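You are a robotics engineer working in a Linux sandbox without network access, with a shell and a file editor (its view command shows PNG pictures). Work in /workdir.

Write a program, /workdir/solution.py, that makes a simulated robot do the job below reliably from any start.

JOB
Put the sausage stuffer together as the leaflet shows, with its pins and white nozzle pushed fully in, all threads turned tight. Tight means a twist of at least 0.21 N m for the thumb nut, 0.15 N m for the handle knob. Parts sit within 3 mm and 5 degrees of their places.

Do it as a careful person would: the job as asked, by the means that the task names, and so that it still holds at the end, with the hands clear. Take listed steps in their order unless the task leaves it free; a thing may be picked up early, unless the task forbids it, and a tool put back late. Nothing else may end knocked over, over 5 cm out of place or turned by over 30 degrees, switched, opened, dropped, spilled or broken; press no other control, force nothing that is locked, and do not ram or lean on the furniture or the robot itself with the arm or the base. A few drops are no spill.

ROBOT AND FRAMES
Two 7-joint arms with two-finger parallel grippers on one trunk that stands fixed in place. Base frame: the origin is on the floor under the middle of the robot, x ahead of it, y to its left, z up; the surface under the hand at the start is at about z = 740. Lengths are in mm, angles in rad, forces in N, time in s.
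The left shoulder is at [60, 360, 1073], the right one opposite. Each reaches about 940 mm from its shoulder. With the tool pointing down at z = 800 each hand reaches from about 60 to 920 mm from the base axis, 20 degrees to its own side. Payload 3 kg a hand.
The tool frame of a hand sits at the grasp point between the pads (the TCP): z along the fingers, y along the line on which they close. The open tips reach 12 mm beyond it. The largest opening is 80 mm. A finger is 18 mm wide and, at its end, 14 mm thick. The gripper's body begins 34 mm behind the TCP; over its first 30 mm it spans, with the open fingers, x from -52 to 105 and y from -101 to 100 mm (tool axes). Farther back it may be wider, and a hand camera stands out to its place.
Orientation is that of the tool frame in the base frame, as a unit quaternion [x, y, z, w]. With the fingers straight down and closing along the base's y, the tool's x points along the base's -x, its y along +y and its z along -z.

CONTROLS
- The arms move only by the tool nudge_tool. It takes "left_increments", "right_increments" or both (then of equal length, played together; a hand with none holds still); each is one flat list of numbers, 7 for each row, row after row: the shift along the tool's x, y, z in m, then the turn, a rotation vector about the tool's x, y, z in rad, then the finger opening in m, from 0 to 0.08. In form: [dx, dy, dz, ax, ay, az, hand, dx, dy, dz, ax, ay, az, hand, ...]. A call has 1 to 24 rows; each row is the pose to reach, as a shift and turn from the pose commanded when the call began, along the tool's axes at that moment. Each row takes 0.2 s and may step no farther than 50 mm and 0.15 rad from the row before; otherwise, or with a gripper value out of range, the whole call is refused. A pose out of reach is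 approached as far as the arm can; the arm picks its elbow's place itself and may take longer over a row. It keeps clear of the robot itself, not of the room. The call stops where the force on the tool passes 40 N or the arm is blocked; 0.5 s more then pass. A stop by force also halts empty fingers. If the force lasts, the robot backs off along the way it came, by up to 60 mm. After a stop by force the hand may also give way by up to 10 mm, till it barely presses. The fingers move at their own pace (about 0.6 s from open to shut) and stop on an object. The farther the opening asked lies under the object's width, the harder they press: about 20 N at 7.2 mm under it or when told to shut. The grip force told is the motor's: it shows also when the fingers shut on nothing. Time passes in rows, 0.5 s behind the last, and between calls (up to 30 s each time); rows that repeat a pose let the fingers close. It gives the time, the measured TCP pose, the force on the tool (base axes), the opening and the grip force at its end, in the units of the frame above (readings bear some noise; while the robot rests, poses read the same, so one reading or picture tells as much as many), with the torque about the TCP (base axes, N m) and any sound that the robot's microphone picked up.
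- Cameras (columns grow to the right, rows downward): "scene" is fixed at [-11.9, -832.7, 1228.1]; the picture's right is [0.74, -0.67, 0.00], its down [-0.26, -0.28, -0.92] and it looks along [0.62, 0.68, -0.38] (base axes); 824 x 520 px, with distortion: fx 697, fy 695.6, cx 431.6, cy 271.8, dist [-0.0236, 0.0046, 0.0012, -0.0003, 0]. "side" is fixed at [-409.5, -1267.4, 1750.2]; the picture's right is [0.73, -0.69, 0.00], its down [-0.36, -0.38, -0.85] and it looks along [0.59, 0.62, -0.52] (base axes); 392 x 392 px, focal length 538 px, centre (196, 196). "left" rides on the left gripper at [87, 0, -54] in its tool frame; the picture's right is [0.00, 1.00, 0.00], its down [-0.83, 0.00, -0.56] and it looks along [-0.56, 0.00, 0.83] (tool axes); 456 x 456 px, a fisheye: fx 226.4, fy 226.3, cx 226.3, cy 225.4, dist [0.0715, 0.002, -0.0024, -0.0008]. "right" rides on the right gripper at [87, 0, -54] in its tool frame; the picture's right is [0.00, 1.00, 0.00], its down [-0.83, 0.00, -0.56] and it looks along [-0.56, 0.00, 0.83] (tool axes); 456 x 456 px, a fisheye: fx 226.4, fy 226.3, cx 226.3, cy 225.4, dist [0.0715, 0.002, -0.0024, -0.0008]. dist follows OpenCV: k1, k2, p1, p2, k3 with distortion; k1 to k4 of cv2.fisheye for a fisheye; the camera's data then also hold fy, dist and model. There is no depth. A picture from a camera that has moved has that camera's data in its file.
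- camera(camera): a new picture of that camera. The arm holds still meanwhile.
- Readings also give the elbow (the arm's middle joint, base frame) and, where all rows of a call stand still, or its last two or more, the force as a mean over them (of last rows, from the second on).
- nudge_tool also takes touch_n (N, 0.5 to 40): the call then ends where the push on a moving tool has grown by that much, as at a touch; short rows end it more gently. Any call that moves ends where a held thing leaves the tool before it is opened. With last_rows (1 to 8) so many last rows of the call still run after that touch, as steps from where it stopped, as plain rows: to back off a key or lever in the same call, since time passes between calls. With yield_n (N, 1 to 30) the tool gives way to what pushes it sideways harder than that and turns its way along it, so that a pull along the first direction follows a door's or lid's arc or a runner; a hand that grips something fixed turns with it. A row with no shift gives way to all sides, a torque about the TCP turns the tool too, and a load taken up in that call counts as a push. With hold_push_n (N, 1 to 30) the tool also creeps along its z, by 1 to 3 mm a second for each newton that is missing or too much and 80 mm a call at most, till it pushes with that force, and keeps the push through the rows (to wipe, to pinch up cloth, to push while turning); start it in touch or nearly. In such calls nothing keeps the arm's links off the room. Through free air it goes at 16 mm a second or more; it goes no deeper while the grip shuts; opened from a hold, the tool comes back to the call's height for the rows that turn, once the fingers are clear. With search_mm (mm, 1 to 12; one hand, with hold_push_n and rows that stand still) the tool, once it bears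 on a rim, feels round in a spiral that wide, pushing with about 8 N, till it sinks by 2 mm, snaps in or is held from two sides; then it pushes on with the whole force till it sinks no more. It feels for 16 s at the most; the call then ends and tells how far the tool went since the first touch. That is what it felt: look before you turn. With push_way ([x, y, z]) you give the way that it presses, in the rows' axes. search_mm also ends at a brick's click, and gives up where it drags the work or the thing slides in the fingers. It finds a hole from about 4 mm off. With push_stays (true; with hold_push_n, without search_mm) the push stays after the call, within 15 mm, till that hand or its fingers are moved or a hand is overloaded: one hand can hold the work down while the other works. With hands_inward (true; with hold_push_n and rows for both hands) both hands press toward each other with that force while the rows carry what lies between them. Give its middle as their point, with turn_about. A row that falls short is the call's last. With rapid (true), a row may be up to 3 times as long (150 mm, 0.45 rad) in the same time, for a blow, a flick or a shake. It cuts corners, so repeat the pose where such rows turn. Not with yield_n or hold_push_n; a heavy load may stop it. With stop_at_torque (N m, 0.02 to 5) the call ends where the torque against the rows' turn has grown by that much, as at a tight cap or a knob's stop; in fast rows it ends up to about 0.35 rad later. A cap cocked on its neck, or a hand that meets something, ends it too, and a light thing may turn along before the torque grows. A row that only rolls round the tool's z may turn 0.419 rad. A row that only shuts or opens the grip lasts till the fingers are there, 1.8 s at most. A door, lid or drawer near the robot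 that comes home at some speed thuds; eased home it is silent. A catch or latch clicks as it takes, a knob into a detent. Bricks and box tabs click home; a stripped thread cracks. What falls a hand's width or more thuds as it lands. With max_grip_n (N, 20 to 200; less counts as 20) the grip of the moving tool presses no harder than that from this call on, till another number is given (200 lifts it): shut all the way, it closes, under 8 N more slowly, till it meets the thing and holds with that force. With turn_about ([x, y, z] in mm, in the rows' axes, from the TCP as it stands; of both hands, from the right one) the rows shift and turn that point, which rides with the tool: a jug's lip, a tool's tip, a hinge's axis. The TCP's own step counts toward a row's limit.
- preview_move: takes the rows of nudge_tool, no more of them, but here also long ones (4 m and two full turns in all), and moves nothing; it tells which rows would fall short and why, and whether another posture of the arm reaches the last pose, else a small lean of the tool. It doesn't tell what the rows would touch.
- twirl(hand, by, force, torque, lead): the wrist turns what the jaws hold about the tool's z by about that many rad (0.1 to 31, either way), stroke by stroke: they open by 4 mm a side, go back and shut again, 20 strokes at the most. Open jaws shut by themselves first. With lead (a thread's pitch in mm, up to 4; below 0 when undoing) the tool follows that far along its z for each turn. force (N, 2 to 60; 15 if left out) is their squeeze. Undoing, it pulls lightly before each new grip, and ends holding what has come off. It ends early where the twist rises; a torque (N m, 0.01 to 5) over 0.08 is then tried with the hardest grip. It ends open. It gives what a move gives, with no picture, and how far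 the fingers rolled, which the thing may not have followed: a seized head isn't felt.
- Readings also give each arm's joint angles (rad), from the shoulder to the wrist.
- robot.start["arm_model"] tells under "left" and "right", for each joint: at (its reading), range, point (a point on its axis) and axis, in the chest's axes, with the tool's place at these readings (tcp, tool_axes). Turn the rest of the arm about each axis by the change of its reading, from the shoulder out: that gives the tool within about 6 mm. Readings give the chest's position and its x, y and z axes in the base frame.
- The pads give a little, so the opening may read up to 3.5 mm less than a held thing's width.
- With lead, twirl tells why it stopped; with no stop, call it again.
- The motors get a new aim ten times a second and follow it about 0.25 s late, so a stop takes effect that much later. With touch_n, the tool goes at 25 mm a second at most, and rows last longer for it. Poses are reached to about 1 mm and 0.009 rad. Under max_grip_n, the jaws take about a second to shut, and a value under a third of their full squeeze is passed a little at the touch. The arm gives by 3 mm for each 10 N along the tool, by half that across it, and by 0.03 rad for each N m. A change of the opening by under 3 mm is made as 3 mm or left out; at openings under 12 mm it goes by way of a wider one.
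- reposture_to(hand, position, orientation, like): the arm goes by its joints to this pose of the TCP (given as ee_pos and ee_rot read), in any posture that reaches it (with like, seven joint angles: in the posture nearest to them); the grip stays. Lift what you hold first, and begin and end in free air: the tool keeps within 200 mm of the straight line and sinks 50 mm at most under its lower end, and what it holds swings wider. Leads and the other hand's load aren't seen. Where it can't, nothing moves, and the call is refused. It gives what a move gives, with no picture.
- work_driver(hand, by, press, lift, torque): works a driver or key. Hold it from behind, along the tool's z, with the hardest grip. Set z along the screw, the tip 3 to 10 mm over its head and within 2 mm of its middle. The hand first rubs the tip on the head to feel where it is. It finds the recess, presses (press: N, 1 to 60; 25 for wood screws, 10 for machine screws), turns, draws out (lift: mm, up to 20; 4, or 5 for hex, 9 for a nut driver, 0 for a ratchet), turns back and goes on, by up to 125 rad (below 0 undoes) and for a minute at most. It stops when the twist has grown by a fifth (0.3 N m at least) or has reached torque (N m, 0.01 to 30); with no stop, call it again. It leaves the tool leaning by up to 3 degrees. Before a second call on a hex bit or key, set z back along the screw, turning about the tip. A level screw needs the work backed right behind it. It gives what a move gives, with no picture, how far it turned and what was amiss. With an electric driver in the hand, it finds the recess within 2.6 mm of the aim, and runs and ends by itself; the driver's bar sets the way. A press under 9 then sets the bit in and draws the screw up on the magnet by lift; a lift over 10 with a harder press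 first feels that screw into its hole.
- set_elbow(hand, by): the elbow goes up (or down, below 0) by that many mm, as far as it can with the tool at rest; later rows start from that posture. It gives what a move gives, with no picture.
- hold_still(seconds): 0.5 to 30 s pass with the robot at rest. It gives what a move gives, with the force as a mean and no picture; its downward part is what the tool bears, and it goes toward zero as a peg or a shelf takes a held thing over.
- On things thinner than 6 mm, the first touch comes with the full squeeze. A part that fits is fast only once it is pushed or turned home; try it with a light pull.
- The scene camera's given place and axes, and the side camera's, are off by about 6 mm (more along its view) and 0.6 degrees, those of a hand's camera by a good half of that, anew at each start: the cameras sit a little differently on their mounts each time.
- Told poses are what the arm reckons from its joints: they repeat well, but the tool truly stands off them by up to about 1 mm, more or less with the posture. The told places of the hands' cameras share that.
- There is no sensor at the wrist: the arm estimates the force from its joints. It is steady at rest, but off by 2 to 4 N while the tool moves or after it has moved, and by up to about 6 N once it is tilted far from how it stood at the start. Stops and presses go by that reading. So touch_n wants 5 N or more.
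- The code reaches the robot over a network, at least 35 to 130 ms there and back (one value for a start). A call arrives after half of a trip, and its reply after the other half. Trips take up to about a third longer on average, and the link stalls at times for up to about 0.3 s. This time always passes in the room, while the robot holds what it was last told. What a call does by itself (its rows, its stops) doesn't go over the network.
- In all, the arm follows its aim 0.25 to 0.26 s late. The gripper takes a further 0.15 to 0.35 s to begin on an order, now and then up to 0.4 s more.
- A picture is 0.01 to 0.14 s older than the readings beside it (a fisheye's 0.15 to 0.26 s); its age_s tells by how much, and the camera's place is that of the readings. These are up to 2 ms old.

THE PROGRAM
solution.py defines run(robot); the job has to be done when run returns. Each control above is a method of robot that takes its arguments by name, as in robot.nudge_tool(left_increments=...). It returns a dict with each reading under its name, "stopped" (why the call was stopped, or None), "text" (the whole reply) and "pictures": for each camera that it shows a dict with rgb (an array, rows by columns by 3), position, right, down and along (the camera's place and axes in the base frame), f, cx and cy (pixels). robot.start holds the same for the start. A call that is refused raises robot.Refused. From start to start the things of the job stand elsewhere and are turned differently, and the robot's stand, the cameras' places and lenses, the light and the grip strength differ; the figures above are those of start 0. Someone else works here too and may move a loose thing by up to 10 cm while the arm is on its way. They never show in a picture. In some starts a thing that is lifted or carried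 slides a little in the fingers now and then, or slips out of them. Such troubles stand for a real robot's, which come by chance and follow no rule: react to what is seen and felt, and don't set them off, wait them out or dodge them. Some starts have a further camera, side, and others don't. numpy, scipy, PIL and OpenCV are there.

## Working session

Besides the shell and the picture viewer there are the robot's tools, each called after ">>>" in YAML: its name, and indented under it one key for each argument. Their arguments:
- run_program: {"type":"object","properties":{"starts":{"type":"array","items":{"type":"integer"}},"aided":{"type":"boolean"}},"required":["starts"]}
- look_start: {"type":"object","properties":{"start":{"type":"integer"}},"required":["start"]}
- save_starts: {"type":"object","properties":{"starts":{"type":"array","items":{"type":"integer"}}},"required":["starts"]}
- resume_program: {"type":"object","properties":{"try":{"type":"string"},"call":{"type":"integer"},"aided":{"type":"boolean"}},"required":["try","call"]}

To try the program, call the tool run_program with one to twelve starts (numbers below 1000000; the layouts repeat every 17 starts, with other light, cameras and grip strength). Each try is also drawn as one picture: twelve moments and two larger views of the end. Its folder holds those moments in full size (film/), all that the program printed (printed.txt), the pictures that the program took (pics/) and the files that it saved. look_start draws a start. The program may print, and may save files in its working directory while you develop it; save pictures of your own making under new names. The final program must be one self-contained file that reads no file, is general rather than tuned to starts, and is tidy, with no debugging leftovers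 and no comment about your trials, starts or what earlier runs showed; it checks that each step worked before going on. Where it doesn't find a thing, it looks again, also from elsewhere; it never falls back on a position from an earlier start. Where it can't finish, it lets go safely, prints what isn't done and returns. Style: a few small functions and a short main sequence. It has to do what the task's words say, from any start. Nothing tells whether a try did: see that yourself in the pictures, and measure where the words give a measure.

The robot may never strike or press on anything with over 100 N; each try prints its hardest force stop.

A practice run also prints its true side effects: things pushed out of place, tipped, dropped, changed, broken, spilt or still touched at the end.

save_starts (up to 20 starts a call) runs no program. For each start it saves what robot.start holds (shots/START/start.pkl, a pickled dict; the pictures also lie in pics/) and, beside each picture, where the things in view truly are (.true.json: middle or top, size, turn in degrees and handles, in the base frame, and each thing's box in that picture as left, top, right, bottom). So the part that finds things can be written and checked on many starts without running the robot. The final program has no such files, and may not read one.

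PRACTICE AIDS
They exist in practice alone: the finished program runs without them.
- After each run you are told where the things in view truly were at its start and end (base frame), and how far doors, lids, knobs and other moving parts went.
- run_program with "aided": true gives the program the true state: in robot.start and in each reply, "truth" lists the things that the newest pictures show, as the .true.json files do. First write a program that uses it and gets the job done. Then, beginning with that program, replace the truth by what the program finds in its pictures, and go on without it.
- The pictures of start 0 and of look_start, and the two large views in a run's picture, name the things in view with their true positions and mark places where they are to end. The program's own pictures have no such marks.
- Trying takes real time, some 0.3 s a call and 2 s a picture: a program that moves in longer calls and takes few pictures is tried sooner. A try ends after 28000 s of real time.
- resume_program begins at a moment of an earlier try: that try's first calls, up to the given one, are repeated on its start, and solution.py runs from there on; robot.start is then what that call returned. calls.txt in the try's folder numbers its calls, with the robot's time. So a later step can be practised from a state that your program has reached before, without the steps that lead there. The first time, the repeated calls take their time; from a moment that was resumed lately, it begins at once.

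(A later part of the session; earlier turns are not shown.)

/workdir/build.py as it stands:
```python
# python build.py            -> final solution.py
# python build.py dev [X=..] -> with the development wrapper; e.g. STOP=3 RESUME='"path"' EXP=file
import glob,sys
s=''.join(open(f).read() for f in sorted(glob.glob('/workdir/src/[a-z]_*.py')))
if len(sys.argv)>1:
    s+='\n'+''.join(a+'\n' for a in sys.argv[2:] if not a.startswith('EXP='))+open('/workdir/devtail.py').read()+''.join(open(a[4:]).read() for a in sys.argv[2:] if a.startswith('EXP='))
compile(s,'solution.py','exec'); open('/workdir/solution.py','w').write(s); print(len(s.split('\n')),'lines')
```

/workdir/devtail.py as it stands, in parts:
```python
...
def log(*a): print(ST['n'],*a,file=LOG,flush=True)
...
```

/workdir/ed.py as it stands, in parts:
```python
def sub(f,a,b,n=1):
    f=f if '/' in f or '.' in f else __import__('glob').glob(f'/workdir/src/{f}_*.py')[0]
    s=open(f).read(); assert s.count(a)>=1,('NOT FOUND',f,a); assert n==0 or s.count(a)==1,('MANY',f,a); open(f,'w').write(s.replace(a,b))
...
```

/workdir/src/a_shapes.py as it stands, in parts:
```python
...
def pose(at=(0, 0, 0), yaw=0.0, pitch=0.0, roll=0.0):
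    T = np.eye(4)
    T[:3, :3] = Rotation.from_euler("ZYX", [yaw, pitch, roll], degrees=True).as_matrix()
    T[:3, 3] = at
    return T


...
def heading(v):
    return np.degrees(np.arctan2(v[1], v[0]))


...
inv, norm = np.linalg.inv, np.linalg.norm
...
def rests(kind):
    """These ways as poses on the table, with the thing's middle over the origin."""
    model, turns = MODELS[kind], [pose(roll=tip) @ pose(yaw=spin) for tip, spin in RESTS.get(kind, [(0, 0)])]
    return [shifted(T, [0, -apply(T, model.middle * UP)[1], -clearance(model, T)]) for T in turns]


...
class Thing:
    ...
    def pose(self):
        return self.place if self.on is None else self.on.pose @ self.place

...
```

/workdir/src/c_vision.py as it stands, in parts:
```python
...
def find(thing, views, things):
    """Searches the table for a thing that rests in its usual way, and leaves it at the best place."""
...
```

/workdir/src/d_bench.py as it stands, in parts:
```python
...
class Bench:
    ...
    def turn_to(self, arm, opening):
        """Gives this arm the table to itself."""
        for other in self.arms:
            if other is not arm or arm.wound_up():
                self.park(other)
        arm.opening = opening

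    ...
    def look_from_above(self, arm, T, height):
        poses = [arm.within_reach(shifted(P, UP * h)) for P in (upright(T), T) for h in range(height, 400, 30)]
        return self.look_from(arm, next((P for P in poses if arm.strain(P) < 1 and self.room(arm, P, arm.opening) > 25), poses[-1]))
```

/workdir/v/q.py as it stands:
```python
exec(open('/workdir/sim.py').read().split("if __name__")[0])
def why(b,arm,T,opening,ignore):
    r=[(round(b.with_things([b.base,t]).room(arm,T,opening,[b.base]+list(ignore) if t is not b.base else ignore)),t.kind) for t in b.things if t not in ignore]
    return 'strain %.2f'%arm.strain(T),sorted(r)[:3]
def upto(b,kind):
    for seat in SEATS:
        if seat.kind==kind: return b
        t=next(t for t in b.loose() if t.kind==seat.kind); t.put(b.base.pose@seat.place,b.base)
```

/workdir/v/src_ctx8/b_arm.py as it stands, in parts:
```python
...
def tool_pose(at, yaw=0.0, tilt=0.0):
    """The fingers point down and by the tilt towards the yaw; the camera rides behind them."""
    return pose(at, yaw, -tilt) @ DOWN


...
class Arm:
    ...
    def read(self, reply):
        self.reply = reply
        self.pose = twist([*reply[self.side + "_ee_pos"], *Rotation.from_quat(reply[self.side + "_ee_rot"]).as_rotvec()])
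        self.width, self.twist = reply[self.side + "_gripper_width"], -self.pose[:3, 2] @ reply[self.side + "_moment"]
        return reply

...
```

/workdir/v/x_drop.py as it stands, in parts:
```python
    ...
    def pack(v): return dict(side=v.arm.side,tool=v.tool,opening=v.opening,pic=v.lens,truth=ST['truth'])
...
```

```bash
cd /workdir && cat src/g_survey.py src/h_work.py src/i_main.py
```

```text
# ---------------------------------------------------------------- keeping track of the things

LOOKOUTS = {"right": [(520, -500), (520, -190), (760, -190), (740, -480)], "left": [(520, 310), (520, 50), (740, 60), (760, 310)]}
# From where the table is looked at, round by round, and how clearly a thing then has to show.
OUTLOOKS = [(pose(), 0.66), (pose((-80, -30, 0), 50), 0.62), (pose((40, -100, 0), -50), 0.56)]
# How far off things may be: the base from near by, a part in its socket, a part that was just let go, and parts in the hand.
NEAR, PLAY, LET_GO = (4, 4, 0.7, 0.08, 0.08, 2), (1, 1, 0, 0, 0, 1), (1.5, 1.5, 3, 1, 1, 2)
HELD = {None: (2, 0.7, 2, 0.5, 2, 0.3), "barrel": (3, 0.7, 2, 1, 2, 5), **dict.fromkeys(("pin", "nut", "knob"), (1, 0.5, 1, 0.1, 0.2, 0.1))}
CLOSING_IN = (8, 5, 3, 2, 1.5, 1.2)


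def shows(views, thing, things, least=0.45):
    """Whether the thing is to be seen where it is thought to be. A column that stands only mirrors its surroundings."""
    share, count = agreement(views, thing, things)
    colour = 0.4 if thing.kind == "column" and thing.on else colouring(views, thing, things)[0]
    return count > 15 and share + 0.3 * min(colour, 0.6) > least


def tour(bench, outlook):
    """Pictures from high above the whole table."""
    views = []
    for arm in bench.arms:
        bench.turn_to(arm, 80)
        for spot in LOOKOUTS[arm.side]:
            arm.move(arm.within_reach(pose((*spot, TABLE + 335)) @ outlook @ tool_pose((0, 0, 0), 0, -10)), step=40)
            views.append(bench.look(arm))
        if arm.wood is None:
            arm.wood = table_tint(views[-4:])
            find_pads(views[-4:])
            fit(views[-4:], {}, [], (4, 2.5, 1.5), [arm])
    return views


def search(bench, thing, views, lost, least):
    """Looks for a lost thing all over the table: in its usual rest, or in any if it may have fallen."""
    known, before = [t for t in bench.things if not any(t.rides(other) for other in lost if other is not thing)], (thing.place, thing.on)
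    find(thing, views, known, rests(thing.kind)[:None if thing is bench.handled or len(views) > 8 else 1])
    turn_right(views, thing, known)
    if thing is bench.base:
        fit(views, {thing: FLAT}, known, (4, 2.5, 1.5, 1.2), bench.arms)
    if shows(views, thing, known, least):
        return True
    thing.place, thing.on = before
    return False


def survey(bench):
    """Finds out where everything is, and looks again from elsewhere while something is missing."""
    views, lost = [], [t for t in bench.things if t.on is None or t is bench.handled]
    for outlook, least in OUTLOOKS:
        views += tour(bench, outlook)
        for thing in lost:
            fit(views, {thing: PLAY if thing.on else FLAT}, bench.things)
        lost = [t for t in lost if not shows(views, t, bench.things, least - (0.1 if t.on else 0))]
        for thing in list(lost):
            if search(bench, thing, views, lost, least):
                lost.remove(thing)
        if not lost:
            for thing in bench.things:
                turn_right(views, thing, bench.things)
            fit(views, {t: FLAT for t in bench.things if t.on is None and t.kind != "leaflet"}, bench.things, (2, 1.5, 1.2), bench.arms)
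            bench.edge = bench.edge or min(apply(t.pose, t.model.cloud)[:, 0].min() for t in bench.things)
            return
    raise Trouble("cannot find the " + ", ".join(t.kind for t in lost))


def check_neighbours(bench, view):
    for thing in bench.things:
        if thing.on is None and thing.kind in GRIPS and norm((thing.pose - view.tool)[:2, 3]) < 200:
            colour, in_sight = colouring([view], thing, bench.things)
            if in_sight > 0.8 and colour < 0.08 and agreement([view], thing, bench.things, 3)[0] < 0.5:
                raise Trouble("the %s is no longer where it was" % thing.kind)


def turn_right(views, thing, things):
    """Tells the front of a thing from its back, by where its steel end shows."""
    if thing.on is None and thing.kind in LOOKALIKES:
        body, turns = copy.copy(thing), LOOKALIKES[thing.kind]
        body.model = Model(*(shape for shape in thing.model.shapes if shape.paint != "steel"))
        cover = [body if t is thing else t for t in things]
        ends = [apply(thing.pose @ T, thing.model.painting("steel")[0]) for T in turns]
        ratings = [np.mean([(view.likeness(end, "steel") - 0.25) * view.sees(end, cover) for view in views]) for end in ends]
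        thing.place = thing.place @ turns[np.argmax([ratings[0] + 0.02, *ratings[1:]])]
        fit(views, {thing: FLAT}, things, CLOSING_IN[1:])


def locate(bench, view, thing, from_above):
    """Takes a closer measure of a thing that stands on the table or on the holder."""
    fit([view], {thing.on or thing: FLAT}, bench.things, CLOSING_IN)
    if thing.on:
        fit([view], {thing: PLAY}, bench.things, (2, 1.5, 1.2))
    if from_above:
        turn_right([view], thing, bench.things)
    if not shows([view], thing, bench.things):
        raise Trouble("the %s is no longer where it was" % thing.kind)
    check_neighbours(bench, view)


def locate_held(bench, view, part):
    """Finds out how the part sits in the fingers, where it may have slid or swung."""
    def fitted(place):
        part.place = place
        fit([view], {part: HELD.get(part.kind, HELD[None])}, bench.things, CLOSING_IN[1:])
        return agreement([view], part, bench.things)[0]

    share = fitted(part.gripped)
    drops = [pose(-view.tool[2, :3] * [depth, 0, depth]) for depth in range(-3, 30)]
    swings = [pose((x, 0, z), pitch=turn) for x, z, turn in itertools.product(range(-9, 10, 3), range(-3, 19, 3), range(-24, 25, 4))]
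    for slides, within, margin in ((drops, 1.5, 0.06), (swings if share < 0.5 else [], 3, 0.15)):
        before = part.place
        try_places(part, [before] + [T @ before for T in slides], [view], bench.things, within)
        if part.place is not before and fitted(part.place) > share + margin:
            share, part.gripped = agreement([view], part, bench.things)[0], part.place
        else:
            part.place = before
    if part.on.width < 5 and not shows([view], part, bench.things):
        raise Trouble("the %s is not in the hand" % part.kind)


def locate_stuffer(bench, view, hosts, reaches=CLOSING_IN, least=0.62):
    """Takes a closer measure of the base and of some parts on it, as far as the view shows them well."""
    base, before = bench.base, {t: t.place for t in hosts}
    things = [t for t in bench.things if t.kind != "white nozzle" or t.on is not base or t in hosts]
    frame = [base] + [t for t in bench.all("column") if t.on is base]
    in_sight = sum(agreement([view], t, things)[1] for t in frame) > 120
    base.place = pose((*base.place[:2, 3], TABLE), heading(base.place[:, 0])) if in_sight else base.place
    fit([view], {base: NEAR, **hosts} if in_sight else hosts, things, reaches)
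    for host in hosts:
        if agreement([view], host, things)[0] < least:
            host.place = before[host]
    shares, counts = np.array([agreement([view], t, things) for t in frame]).T
    if in_sight and shares @ counts < 0.3 * counts.sum():
        raise Trouble("the base is no longer where it was")


def misplacement(bench, view, part):
    """How far a part on the base is seen to be off its ideal place, along its own axes."""
    bench.handled = part
    locate_stuffer(bench, view, {part: LET_GO}, CLOSING_IN[1:], 0)
    if not shows([view], part, bench.things):
        raise Trouble("the %s is not in its place" % part.kind)
    off = untwist(inv(part.ideal) @ part.place)
    part.place = part.ideal @ twist(off * [1, 1, 1, 0, 0, 1])
    return off[:3]


# ---------------------------------------------------------------- handling the parts

TWIST_DOUBT = 0.18  # N m by which the reading of a twist may be too high
PECKS = [(0, 0), (0, 0), *(pose(yaw=yaw)[:2, 0] * radius for radius in (0.9, 1.8) for yaw in (0, 180, 90, 270, 45, 225, 135, 315))]


def take(bench, part, hold):
    """Picks a part up. Returns False if the closer look calls for another plan."""
    arm, grip = hold.arm, hold.grip
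    bench.turn_to(arm, grip.opening)
    bench.handled = part
    part.put(hold.place, part.on)
    goal = hold.tool
    for from_above in (True, False):
        locate(bench, bench.look_from_above(arm, goal, 150) if from_above else bench.look_from(arm, lifting(goal)[-1]), part, from_above)
        goal = part.pose @ grip.tool
        if min(bench.room(arm, T, grip.opening, [part]) for T in lifting(goal)) < 0 or arm.strain(goal) > 1.03:
            return False
    arm.move(shifted(goal, 30 * UP))
    if arm.feel(goal, UP, 8) > 3:
        raise Trouble("the fingers came down on something at the " + part.kind)
    arm.jaws(0)
    if abs(arm.width - grip.width) > 4:
        raise Trouble("the fingers missed the " + part.kind)
    part.gripped = pose((inv(arm.pose) @ goal)[:3, 3] * [1, 0, 1]) @ inv(grip.tool)
    part.place, part.on = part.gripped, arm
    arm.move(shifted(arm.pose, 50 * UP), step=12)
    return True


def put_down(bench, part, hold):
    arm, lean = hold.arm, inv(hold.place @ hold.grip.tool) @ hold.tool

    def hovering(height):
        return shifted(hold.place, height * UP) @ inv(part.place) @ lean

    view = bench.look_from(arm, hovering(50))
    locate_held(bench, view, part)
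    check_neighbours(bench, view)
    arm.move(hovering(20))
    if arm.feel(hovering(-2), UP, 6) > 12:
        raise Trouble("the %s came down on something" % part.kind)
    part.put(hold.place)
    arm.jaws(hold.grip.opening)
    arm.move(shifted(arm.pose, 50 * UP))


def host_of(bench, seat):
    hosts = [t for t in bench.all(seat.host) if t.on is bench.base]
    return {t: PLAY for t in sorted(hosts, key=lambda t: norm((t.place - seat.place)[:2, 3]))[:1]}


def seat_frame(bench, seat):
    """The base's pose, corrected by how far the seat's host is off."""
    offs = [untwist(host.place @ inv(host.ideal)) * [1, 1, 0, 0, 0, 1] for host in host_of(bench, seat)]
    return bench.base.pose @ twist(sum(offs, np.zeros(6)))


def tool_for(bench, part, seat, left, aside=(0, 0)):
    """The pose of the hand that leaves the part so far from home."""
    return seat_frame(bench, seat) @ part.ideal @ pose((*aside, left)) @ inv(part.place)


def measure(bench, view, part, seat, reaches=CLOSING_IN[2:]):
    locate_held(bench, view, part)
    locate_stuffer(bench, view, host_of(bench, seat), reaches)


def line_up(bench, part, seat):
    """Brings the part before its seat, with looks that show both. What goes over the rod hides it, unless held aside."""
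    arm = part.on
    measure(bench, bench.look_from_above(arm, tool_for(bench, part, seat, seat.stroke + 12), 60), part, seat, CLOSING_IN)
    if seat.host == "plunger":
        sides = [tool_for(bench, part, seat, seat.stroke + 20) @ pose((0, y, 0)) for y in (-55, 55)]
        measure(bench, bench.look_from(arm, min(sides, key=lambda T: discomfort(bench, arm, [T], 0))), part, seat, CLOSING_IN)
    for left in (12, 5):
        home = tool_for(bench, part, seat, seat.short)
        if bench.room(arm, home, 0, [part]) < -2 or arm.strain(home) > 1.05:
            raise Trouble("the %s has slid too far in the fingers" % part.kind)
        measure(bench, bench.look_from(arm, tool_for(bench, part, seat, seat.stroke + left)), part, seat)


def push_in(bench, part, seat):
    """Slides the part into its seat. Where it sticks: another look, and tries round about."""
    arm, left, way = part.on, seat.stroke + 2, (bench.base.pose @ seat.place)[:3, 2]
    for count, aside in enumerate(PECKS):
        arm.settle(tool_for(bench, part, seat, left + 3, aside), 0.25)
        left = seat.short - 3 + arm.feel(tool_for(bench, part, seat, seat.short - 3, aside), way)
        if left > seat.short + seat.slack and count % 2 == 0:
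            measure(bench, bench.look(arm), part, seat)
            left = (inv(bench.base.pose @ part.ideal) @ part.pose)[2, 3]
        if left <= seat.short + seat.slack:
            return True
        arm.move(shifted(arm.pose, 3 * way))
    return False


def install(bench, part, hold, seat):
    arm, part.ideal, way = hold.arm, inv(bench.base.pose) @ hold.place, hold.place[:3, 2]
    line_up(bench, part, seat)
    legs = [seat._replace(short=33), seat._replace(host=None, stroke=28)] if seat.kind == "bar" else [seat]
    if not all(push_in(bench, part, leg) for leg in legs):
        arm.move(tool_for(bench, part, seat, seat.stroke + 10), step=10)
        raise Trouble("the %s does not go in" % part.kind)
    place = inv(bench.base.pose) @ part.pose
    if seat.torque:
        arm.move(arm.pose @ pose(UP * PITCH / 6, 60))
    part.place, part.on = part.ideal @ pose((inv(part.ideal) @ place)[:3, 3]), bench.base
    arm.jaws(hold.grip.opening)
    arm.move(shifted(arm.pose, 35 * way if seat.kind == "pin" else 45 * UP))
    if misplacement(bench, bench.look(arm), part)[2] > seat.short + seat.slack + 1:
        raise Trouble("the %s is not in its place" % part.kind)


def push_home(bench, seat):
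    """Grips a pin or the nozzle again and pushes it in, till it is seen to go no farther."""
    part, hold = bench.seated(seat), push_hold(bench, seat)
    if not hold:
        raise Trouble("no hand gets at the " + seat.kind)
    arm, planned, before = hold.arm, inv(bench.base.pose) @ hold.tool, np.inf
    bench.turn_to(arm, hold.grip.opening)
    for rise in (0, 0, 0, 1, -1, 2, 0):
        way = (bench.base.pose @ seat.place)[:3, 2]
        misplacement(bench, bench.look_from(arm, shifted(bench.base.pose @ planned, 10 * way + 40 * UP)), part)
        left = (inv(seat_frame(bench, seat) @ part.ideal) @ part.pose)[2, 3]
        if before - 1 < left < 4:
            return
        before, left = left, max(left, 0)
        goal = shifted(seat_frame(bench, seat) @ planned, left * way)
        arm.move(shifted(goal, 25 * UP))
        if arm.feel(goal, UP, 8) > 3:
            raise Trouble("the fingers came down on something at the " + part.kind)
        arm.jaws(0)
        part.place = part.ideal @ pose(UP * max(arm.feel(shifted(goal, rise * UP - (left + 5) * way), way, 10) - 6, 0))
        arm.jaws(hold.grip.opening)
        arm.move(shifted(arm.pose, 25 * UP))
    raise Trouble("the %s does not go home" % seat.kind)


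def holds_twist(arm, start, sweep, torque):
    """Grips again where the twirl stopped and turns on in small steps. Tells whether the twist came up to the torque,
    or the part stayed behind and forced the jaws apart, twice."""
    angle = (heading((inv(start) @ arm.pose)[:, 0]) + 10) % 45 - 10
    arm.move(start @ pose(yaw=angle))
    arm.jaws(0)
    snug, proofs = arm.width, 0
    for angle in np.arange(angle + 5, sweep + 12, 5):
        arm.move(start @ pose(yaw=angle))
        snug, proofs = min(snug, arm.width), proofs + (arm.twist > torque or arm.width > snug + 0.5)
        if proofs == 2:
            break
    arm.jaws(40)
    return proofs == 2


def tighten(bench, seat):
    """Screws a nut or the knob down, stroke by stroke, and proves that it is tight."""
    part, plan = bench.seated(seat), strokes(bench, seat)
    if not plan:
        raise Trouble("no hand gets at the " + seat.kind)
    arm, planned = plan.arm, inv(bench.base.pose)
    bench.turn_to(arm, 44)
    locate_stuffer(bench, bench.look_from(arm, shifted(plan.tool, 45 * UP)), host_of(bench, seat))
    start = seat_frame(bench, seat) @ planned @ plan.tool
    if plan.steady:
        steady(bench, plan.steady[0], seat_frame(bench, seat) @ planned @ plan.steady[1])
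        bench.travel(arm, shifted(start, 45 * UP))
    arm.feel(start, UP, 8)
    idle = []
    for _ in range(int(14 * 360 / plan.sweep)):
        idle.append(arm.twist)
        reply = arm.read(bench.robot.twirl(hand=arm.side, by=np.radians(plan.sweep), force=60, torque=seat.torque, lead=PITCH))
        arm.opening = 40
        if "twist" in (reply["stopped"] or "") and holds_twist(arm, start, plan.sweep, np.mean(idle) + seat.torque + TWIST_DOUBT):
            break
        arm.move(start)
    else:
        raise Trouble("the %s does not get tight" % seat.kind)
    arm.move(shifted(arm.pose, 45 * UP))
    if plan.steady:
        plan.steady[0].jaws(44)
        plan.steady[0].move(plan.steady[0].pose @ pose(-45 * UP))
    part.place = part.ideal
    if misplacement(bench, bench.look(arm), part)[2] > 3:
        raise Trouble("the %s is tight before it is down" % seat.kind)
    if plan.steady:
        let_go(bench)


def steady(bench, arm, goal):
    """Takes hold of the handle, so that the plunger does not turn with the knob."""
    bench.turn_to(arm, 44)
    bench.travel(arm, goal @ pose(-45 * UP))
    if arm.feel(goal, -goal[:3, 2], 8) > 4:
        raise Trouble("the fingers did not get round the handle")
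    arm.jaws(0)


def shove(bench, move):
    """Drags a thing over the table, before the closed fingers or between them."""
    arm, thing, planned, way = move.arm, move.thing, inv(move.thing.pose), unit(move.shift)
    bench.turn_to(arm, 50)
    locate(bench, bench.look_from_above(arm, move.tool, 150), thing, True)
    goal = shifted(move.tool, (thing.pose @ planned @ move.tool - move.tool)[:3, 3] * [1, 1, 0])
    arm.jaws(move.opening)
    bench.travel(arm, shifted(goal, 50 * UP))
    if arm.feel(goal, UP, 8) > 4:
        raise Trouble("the fingers came down on something at the " + thing.kind)
    arm.jaws(0)
    arm.follow(*(shifted(goal, 3 * UP + reach * way) for reach in (20, norm(move.shift) + move.slack)), step=5)
    thing.put(shifted(thing.pose, max((arm.pose - goal)[:3, 3] @ way - move.slack, 0) * way))
    arm.jaws(move.opening)
    arm.move(shifted(arm.pose, -5 * way))
    arm.move(shifted(arm.pose, 50 * UP))
    survey(bench)


def set_aside(bench, part):
    """Puts a held part down on the table, or at worst on whatever is under it."""
    arm = part.on
    move = transfer(bench, part, held=Hold(0, arm, Grip(inv(part.place), arm.width), None, None))
    if move:
        return put_down(bench, part, move.put)
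    arm.feel(shifted(arm.pose, (TABLE - arm.pose[2, 3]) * UP), UP)
    part.put(part.pose)


def let_go(bench):
    """Puts down what a hand still holds, and parks the arms."""
    for arm in bench.arms:
        for part in bench.load(arm):
            arm.jaws(0)
            if arm.width > 5 or shows([bench.look(arm)], part, bench.things):
                set_aside(bench, part)
            else:
                part.put(pose())
        if arm.opening == 0 and arm.width > 2:
            arm.jaws(min(arm.width + 15, 80))
        if arm.pose[2, 3] < TABLE + 300:
            arm.follow(arm.pose @ pose(-40 * UP), step=20)
    for arm in sorted(bench.arms, key=lambda arm: -arm.pose[2, 3]):
        bench.park(arm)


# ---------------------------------------------------------------- the job

def fill(bench, seat):
    """Does one step of the leaflet, with whatever has to be moved for it first."""
    for _ in range(12):
        if bench.seated(seat):
            break
        move = next_move(bench, seat)
        if isinstance(move, Drag):
            shove(bench, move)
        elif take(bench, move.part, move.pick):
            install(bench, move.part, move.put, seat) if move.seat else put_down(bench, move.part, move.put)
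    else:
        raise Trouble("no way to bring the %s to its place" % seat.kind)
    if seat.short > 5:
        (tighten if seat.torque else push_home)(bench, seat)
    bench.seated(seat).done = True


def assemble(bench):
    let_go(bench)
    survey(bench)
    for seat in bench.undone():
        fill(bench, seat)
    push_home(bench, next(seat for seat in SEATS if seat.kind == "white nozzle"))
    let_go(bench)


def attempt(work, *arguments):
    try:
        work(*arguments)
        return True
    except Exception as trouble:
        print("Setback:", trouble)
        return False


def run(robot):
    bench = Bench(robot)
    if any(attempt(assemble, bench) for _ in range(16)):
        print("The stuffer is put together.")
    else:
        attempt(let_go, bench)
        print("Not done:", ", ".join(seat.kind for seat in bench.undone()) or "the last check of the white nozzle")
```

```bash
cd /workdir; cat v/x_drop.py v/dd.py v/d4.py v/r4.sh; ls runs | tail -30
```

```text
def experiment(R):
    rng=np.random.default_rng(int(R.start['left_ee_pos'][0]*1000+R.start['right_ee_pos'][1]*10)%100000+7)
    b=Bench(R); survey(b); parts=b.loose(); out=[]; CL=[]
    def pack(v): return dict(side=v.arm.side,tool=v.tool,opening=v.opening,pic=v.lens,truth=ST['truth'])
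    def true_of(t,near):
        U=[u for u in ST['truth'] if NAMES.get(u['name'])==t.kind and not any(o is not t and getattr(o,'kind_',o.kind)==t.kind and norm(apply(o.pose,o.model.middle)-u['centre'])<12 for o in b.things)]
        return min(U,key=lambda u:norm(near[:2]-u['centre'][:2])) if U else None
    for i in rng.permutation(len(parts)):
        t=parts[i]
        try:
            h=cheapest(x._replace(cost=x.cost+x.grip.cost) for x in holds(b,t,t.pose,itertools.product(b.arms,GRIPS[t.kind])))
            if not h or not take(b,t,h): log('SKIP',t.kind); continue
            a=h.arm; seat=[s for s in SEATS if s.kind==t.kind][-1 if rng.random()<.5 else 0]
            goal=a.within_reach(shifted(a.pose,(b.base.pose@seat.place@pose(UP*(seat.stroke+12)))[:3,3]+60*UP-t.pose[:3,3]))
            way=b.route(a,goal); P=[T for x,y in zip((a.pose,*way),way) for T in a.line(x,y,25)]
            n=int(rng.random()**1.5*len(P)*.95)+1
            if n>4: a.move(*P[:n-3])
            Q=P[max(n-3,0) if n>4 else 0:n+2]; a.nudge(Q,[0]*(len(Q)-3)+[h.grip.opening]*3 if len(Q)>3 else [h.grip.opening]*len(Q)); a.jaws(h.grip.opening)
            at=apply(t.pose,t.model.middle); low=apply(t.pose,t.model.cloud)[:,2].min()-TABLE
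            a.read(R.hold_still(seconds=3)); t.put(pose())
            a.move(a.within_reach(tool_pose((*a.pose[:2,3],max(a.pose[2,3],TABLE+330)),heading(-upright(a.pose)[:3,0]),-10)),step=40); b.look(a); u=true_of(t,at)
            log('DROP',t.kind,'from %.0f at'%low,at[:2].round(),u and ('-> %s z %s tilt %s'%(np.round(u['centre'][:2]-at[:2]),np.array(u['foot_top_z'])-740,u['tilt']),'base gap %.0f holder gap %.0f'%tuple(o.model.distance(apply(inv(o.pose),[u['centre']]))[0] for o in (b.base,b.all('holder')[0]))))
            if u:
                r=t.model.radius*(.8 if u['tilt']>10 else .6); t.put(pose(u['centre'])); t.model=Model(Round(r,(TABLE-u['centre'][2],u['foot_top_z'][1]-u['centre'][2])))
                t.kind_=t.kind; t.kind='junk'; CL.append((b.things.index(t),at,u))
            else: CL.append((b.things.index(t),at,None))
        except Trouble as e:
            log('TROUBLE',t.kind,e)
            try: let_go(b)
            except Trouble as e: log('TROUBLE2',e); break
    let_go(b); ST['all']=[]; ST['tour']=[]
    for outlook,_ in OUTLOOKS[:2]: tour(b,outlook)
    D=dict(drops=CL,tour=[pack(v) for v in ST['tour']],truth=ST['all'],close={})
    for i,at,u in CL:
        if not u or u['centre'][2]<735: continue
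        c=np.array(u['centre']); a=min(b.arms,key=lambda a:norm(a.shoulder[:2]-c[:2])); D['close'][i]=[]
        try:
            b.turn_to(a,80)
            for yaw in(-60,60):
                T=tool_pose((*c[:2],TABLE+40),heading(c-a.shoulder)-45*a.sign+yaw)@pose((-30,0,0))
                D['close'][i].append(pack(b.look_from_above(a,T,120)))
        except Trouble as e: log('TROUBLE3',e)
    for t in b.things: t.kind=getattr(t,'kind_',t.kind)
    save(b,None,'z'); pickle.dump(D,open('drops.pkl','wb'))
exec(open('/workdir/v/c.py').read())
def mkview(b,d):
    a=b.arms[d['side']=='left']; a.pose,a.width=d['tool'],d['opening']; v=View(a,d['pic']); v.truth=d['truth']; return v
def load_drops(k,run='060'):
    d=f'/workdir/runs/{run}_start{k}'; b=load_state(first(d,'z')); D=pickle.load(open(d+'/drops.pkl','rb'))
    V=[mkview(b,x) for x in D['tour']]; C={i:[mkview(b,x) for x in L] for i,L in D['close'].items()}; out=[]
    for i,at,u in D['drops']:
        if not u: continue
        U=[w for w in D['truth'] if w['name']==u['name']]
        out.append((i,min(U,key=lambda w:norm(np.array(w['centre'])-u['centre'])),C.get(i,[])))
    return b,V,out
KS=[1,2,3,4,6,7,10,13]
exec(open('/workdir/v/dd.py').read())
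import sys,time
for k in KS[int(sys.argv[1])::2]:
    b,V,L=load_drops(k); ims=[]; lab=[]
    for i,u,C in L: b.things[i].put(pose())
    for rnd in (0,1):
      for i,u,C in L:
        t=b.things[i]; c=np.array(u['centre'][:2]); t0=time.time()
        if not C: continue
        if rnd:
            g=next(fallen_guesses(t,V[:8],b.things,TABLE_AREA),pose()); e1=norm(apply(g,t.model.middle)[:2]-c); t1=time.time()-t0
        r=match(t,C,b.things,list(itertools.islice(fallen_guesses(t,C,b.things,np.array([c-60,c+60])),300)))
        if rnd:
            e=apply(t.pose,t.model.middle)-u['centre']; tip=np.degrees(np.arccos(t.pose[2,2]))
            print(k,t.kind,'tilt',u['tilt'],'tour %.0f'%e1,'fill %.2f'%r,'err',e.round(),'tip %.0f'%tip,'low %.0f'%clearance(t.model,t.pose),'%.0f/%.0fs'%(t1,time.time()-t0-t1),flush=True)
    pickle.dump([t.pose for t in b.things],open(f'/workdir/v/ref{k}.pkl','wb'))
timeout 570 python $1 0 > v/o0 2>v/err0 & timeout 570 python $1 1 > v/o1 2>v/err1; wait; tail -n 4 v/err0 v/err1; cat v/o0 v/o1 | sed 's/  */ /g; s/\[ /[/; s/\.\([] ]\)/\1/g; s/-0\([] ]\)/0\1/g' | sort -k2,2 -s | awk '{printf "%s%s",$0,(NR%2?" | ":"\n")}'
055_start2
055_start3
055_start4
055_start5
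055_start6
055_start7
055_start9
056_start2
057_start2
058_start26
058_start27
058_start28
058_start29
058_start30
058_start31
058_start32
058_start34
058_start35
058_start36
058_start37
058_start38
059_start38
060_start1
060_start10
060_start13
060_start2
060_start3
060_start4
060_start6
060_start7
```

```bash
cd /workdir && cat ed.py && cat v/c.py && python - <<'E'
from ed import *
sub('g','''    """Looks for a lost thing all over the table: in its usual rest, or in any if it may have fallen."""''','''    """Looks all over the table for a lost thing in its usual rest."""''')
sub('g','''    find(thing, views, known, rests(thing.kind)[:None if thing is bench.handled or len(views) > 8 else 1])''','''    find(thing, views, known)''')
sub('g','''def survey(bench):''','''def inspect(bench, middle):
    """Close pictures of a spot from three sides."""
    arm = min(bench.arms, key=lambda arm: norm(arm.shoulder - middle))
    bench.turn_to(arm, 80)
    yaws = heading(middle - arm.shoulder) - 45 * arm.sign + np.array([-105, 0, 105])
    return [bench.look_from_above(arm, tool_pose(middle, yaw) @ pose((45, 0, 0)), 70) for yaw in yaws]


def survey(bench):''')
s=open('v/x_drop.py').read()
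a=s.index("        c=np.array(u['centre']); a=min"); z=s.index("        except Trouble as e: log('TROUBLE3'")
s=s[:a]+"""        D['close'][i]=[]
        try: D['close'][i]=[pack(v) for v in inspect(b,np.array(u['centre'])+rng.normal(0,4,3))]
"""+s[z:]
s=s.replace("OUTLOOKS[:2]","OUTLOOKS[:1]").replace("+7)","+11)")
open('v/x_drop.py','w').write(s)
E
python build.py dev EXP=v/x_drop.py MAXSB=20
```

```text
def sub(f,a,b,n=1):
    f=f if '/' in f or '.' in f else __import__('glob').glob(f'/workdir/src/{f}_*.py')[0]
    s=open(f).read(); assert s.count(a)>=1,('NOT FOUND',f,a); assert n==0 or s.count(a)==1,('MANY',f,a); open(f,'w').write(s.replace(a,b))
def between(f,a,b,new):
    f=f if '/' in f or '.' in f else __import__('glob').glob(f'/workdir/src/{f}_*.py')[0]
    s=open(f).read(); i=s.index(a); j=s.index(b,i+1) if b else len(s); open(f,'w').write(s[:i]+new+s[j:])
exec(open('/workdir/v/q.py').read())
import re
def cases(prefix,kind,run='055'):
    """(start, call, bench, thing, truth entry) for the logged looks at this kind"""
    for d in sorted(glob.glob(f'/workdir/runs/{run}_start*'),key=lambda d:int(d.split('start')[1])):
        for line in open(d+'/log.txt'):
            m=re.match(r'(\d+)   locate ([a-z ]+?) \[',line) if prefix=='l' else re.match(r'(\d+)   held',line) if prefix=='h' else re.match(r'(\d+)   TRUE',line)
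            if not m or (prefix=='l' and kind and m.group(2)!=kind): continue
            f=f'{d}/{prefix}{m.group(1)}.pkl'
            if not os.path.exists(f): continue
            b=load_state(f); b.truth=pickle.load(open(f,'rb'))['truth']; b.tag='%s/%s'%(d.split('start')[1],m.group(1))
            if prefix=='l': t=min(b.all(m.group(2)),key=lambda t:norm((t.pose-b.view.tool)[:2,3]))
            elif prefix=='h': t=b.load(b.view.arm)[0]
            else: t=min([t for t in b.things if t.on is b.base and t.kind==SEATS[pickle.load(open(f,'rb'))['k']].kind],key=lambda t:norm((t.pose-b.view.tool)[:2,3]))
            if kind and t.kind!=kind: continue
            U=[u for u in b.truth if NAMES.get(u['name'])==t.kind]
            u=min(U,key=lambda u:norm(apply(t.pose,t.model.middle)-u['centre'])) if U else None
            yield b,t,u
def true_pose(t,u):
    P=pose((*u['centre'][:2],u['foot_top_z'][0]),u['yaw'])
    if t.kind=='base': P=P@pose((0,4,0))
    if t.kind=='barrel': P=P@pose((0,14.5,0))
    if t.kind=='pin': P=P@pose((0,0,8))@LYING
    return P
def cut(v,t,size=200,pad=12,gain=1.3):
    px=v.project(apply(t.pose,t.model.cloud)); c=(px.min(0)+px.max(0))/2; r=np.ptp(px,axis=0).max()/2+pad; s=size/2/r
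    im=cv2.warpAffine(v.rgb,np.array([[s,0,-(c[0]-r)*s],[0,s,-(c[1]-r)*s]]),(size,size),flags=cv2.INTER_CUBIC)
    return (255*np.clip(im/255,0,1)**(1/gain)).astype(np.uint8)[::-1,::-1,::-1].copy()
1844 lines
```

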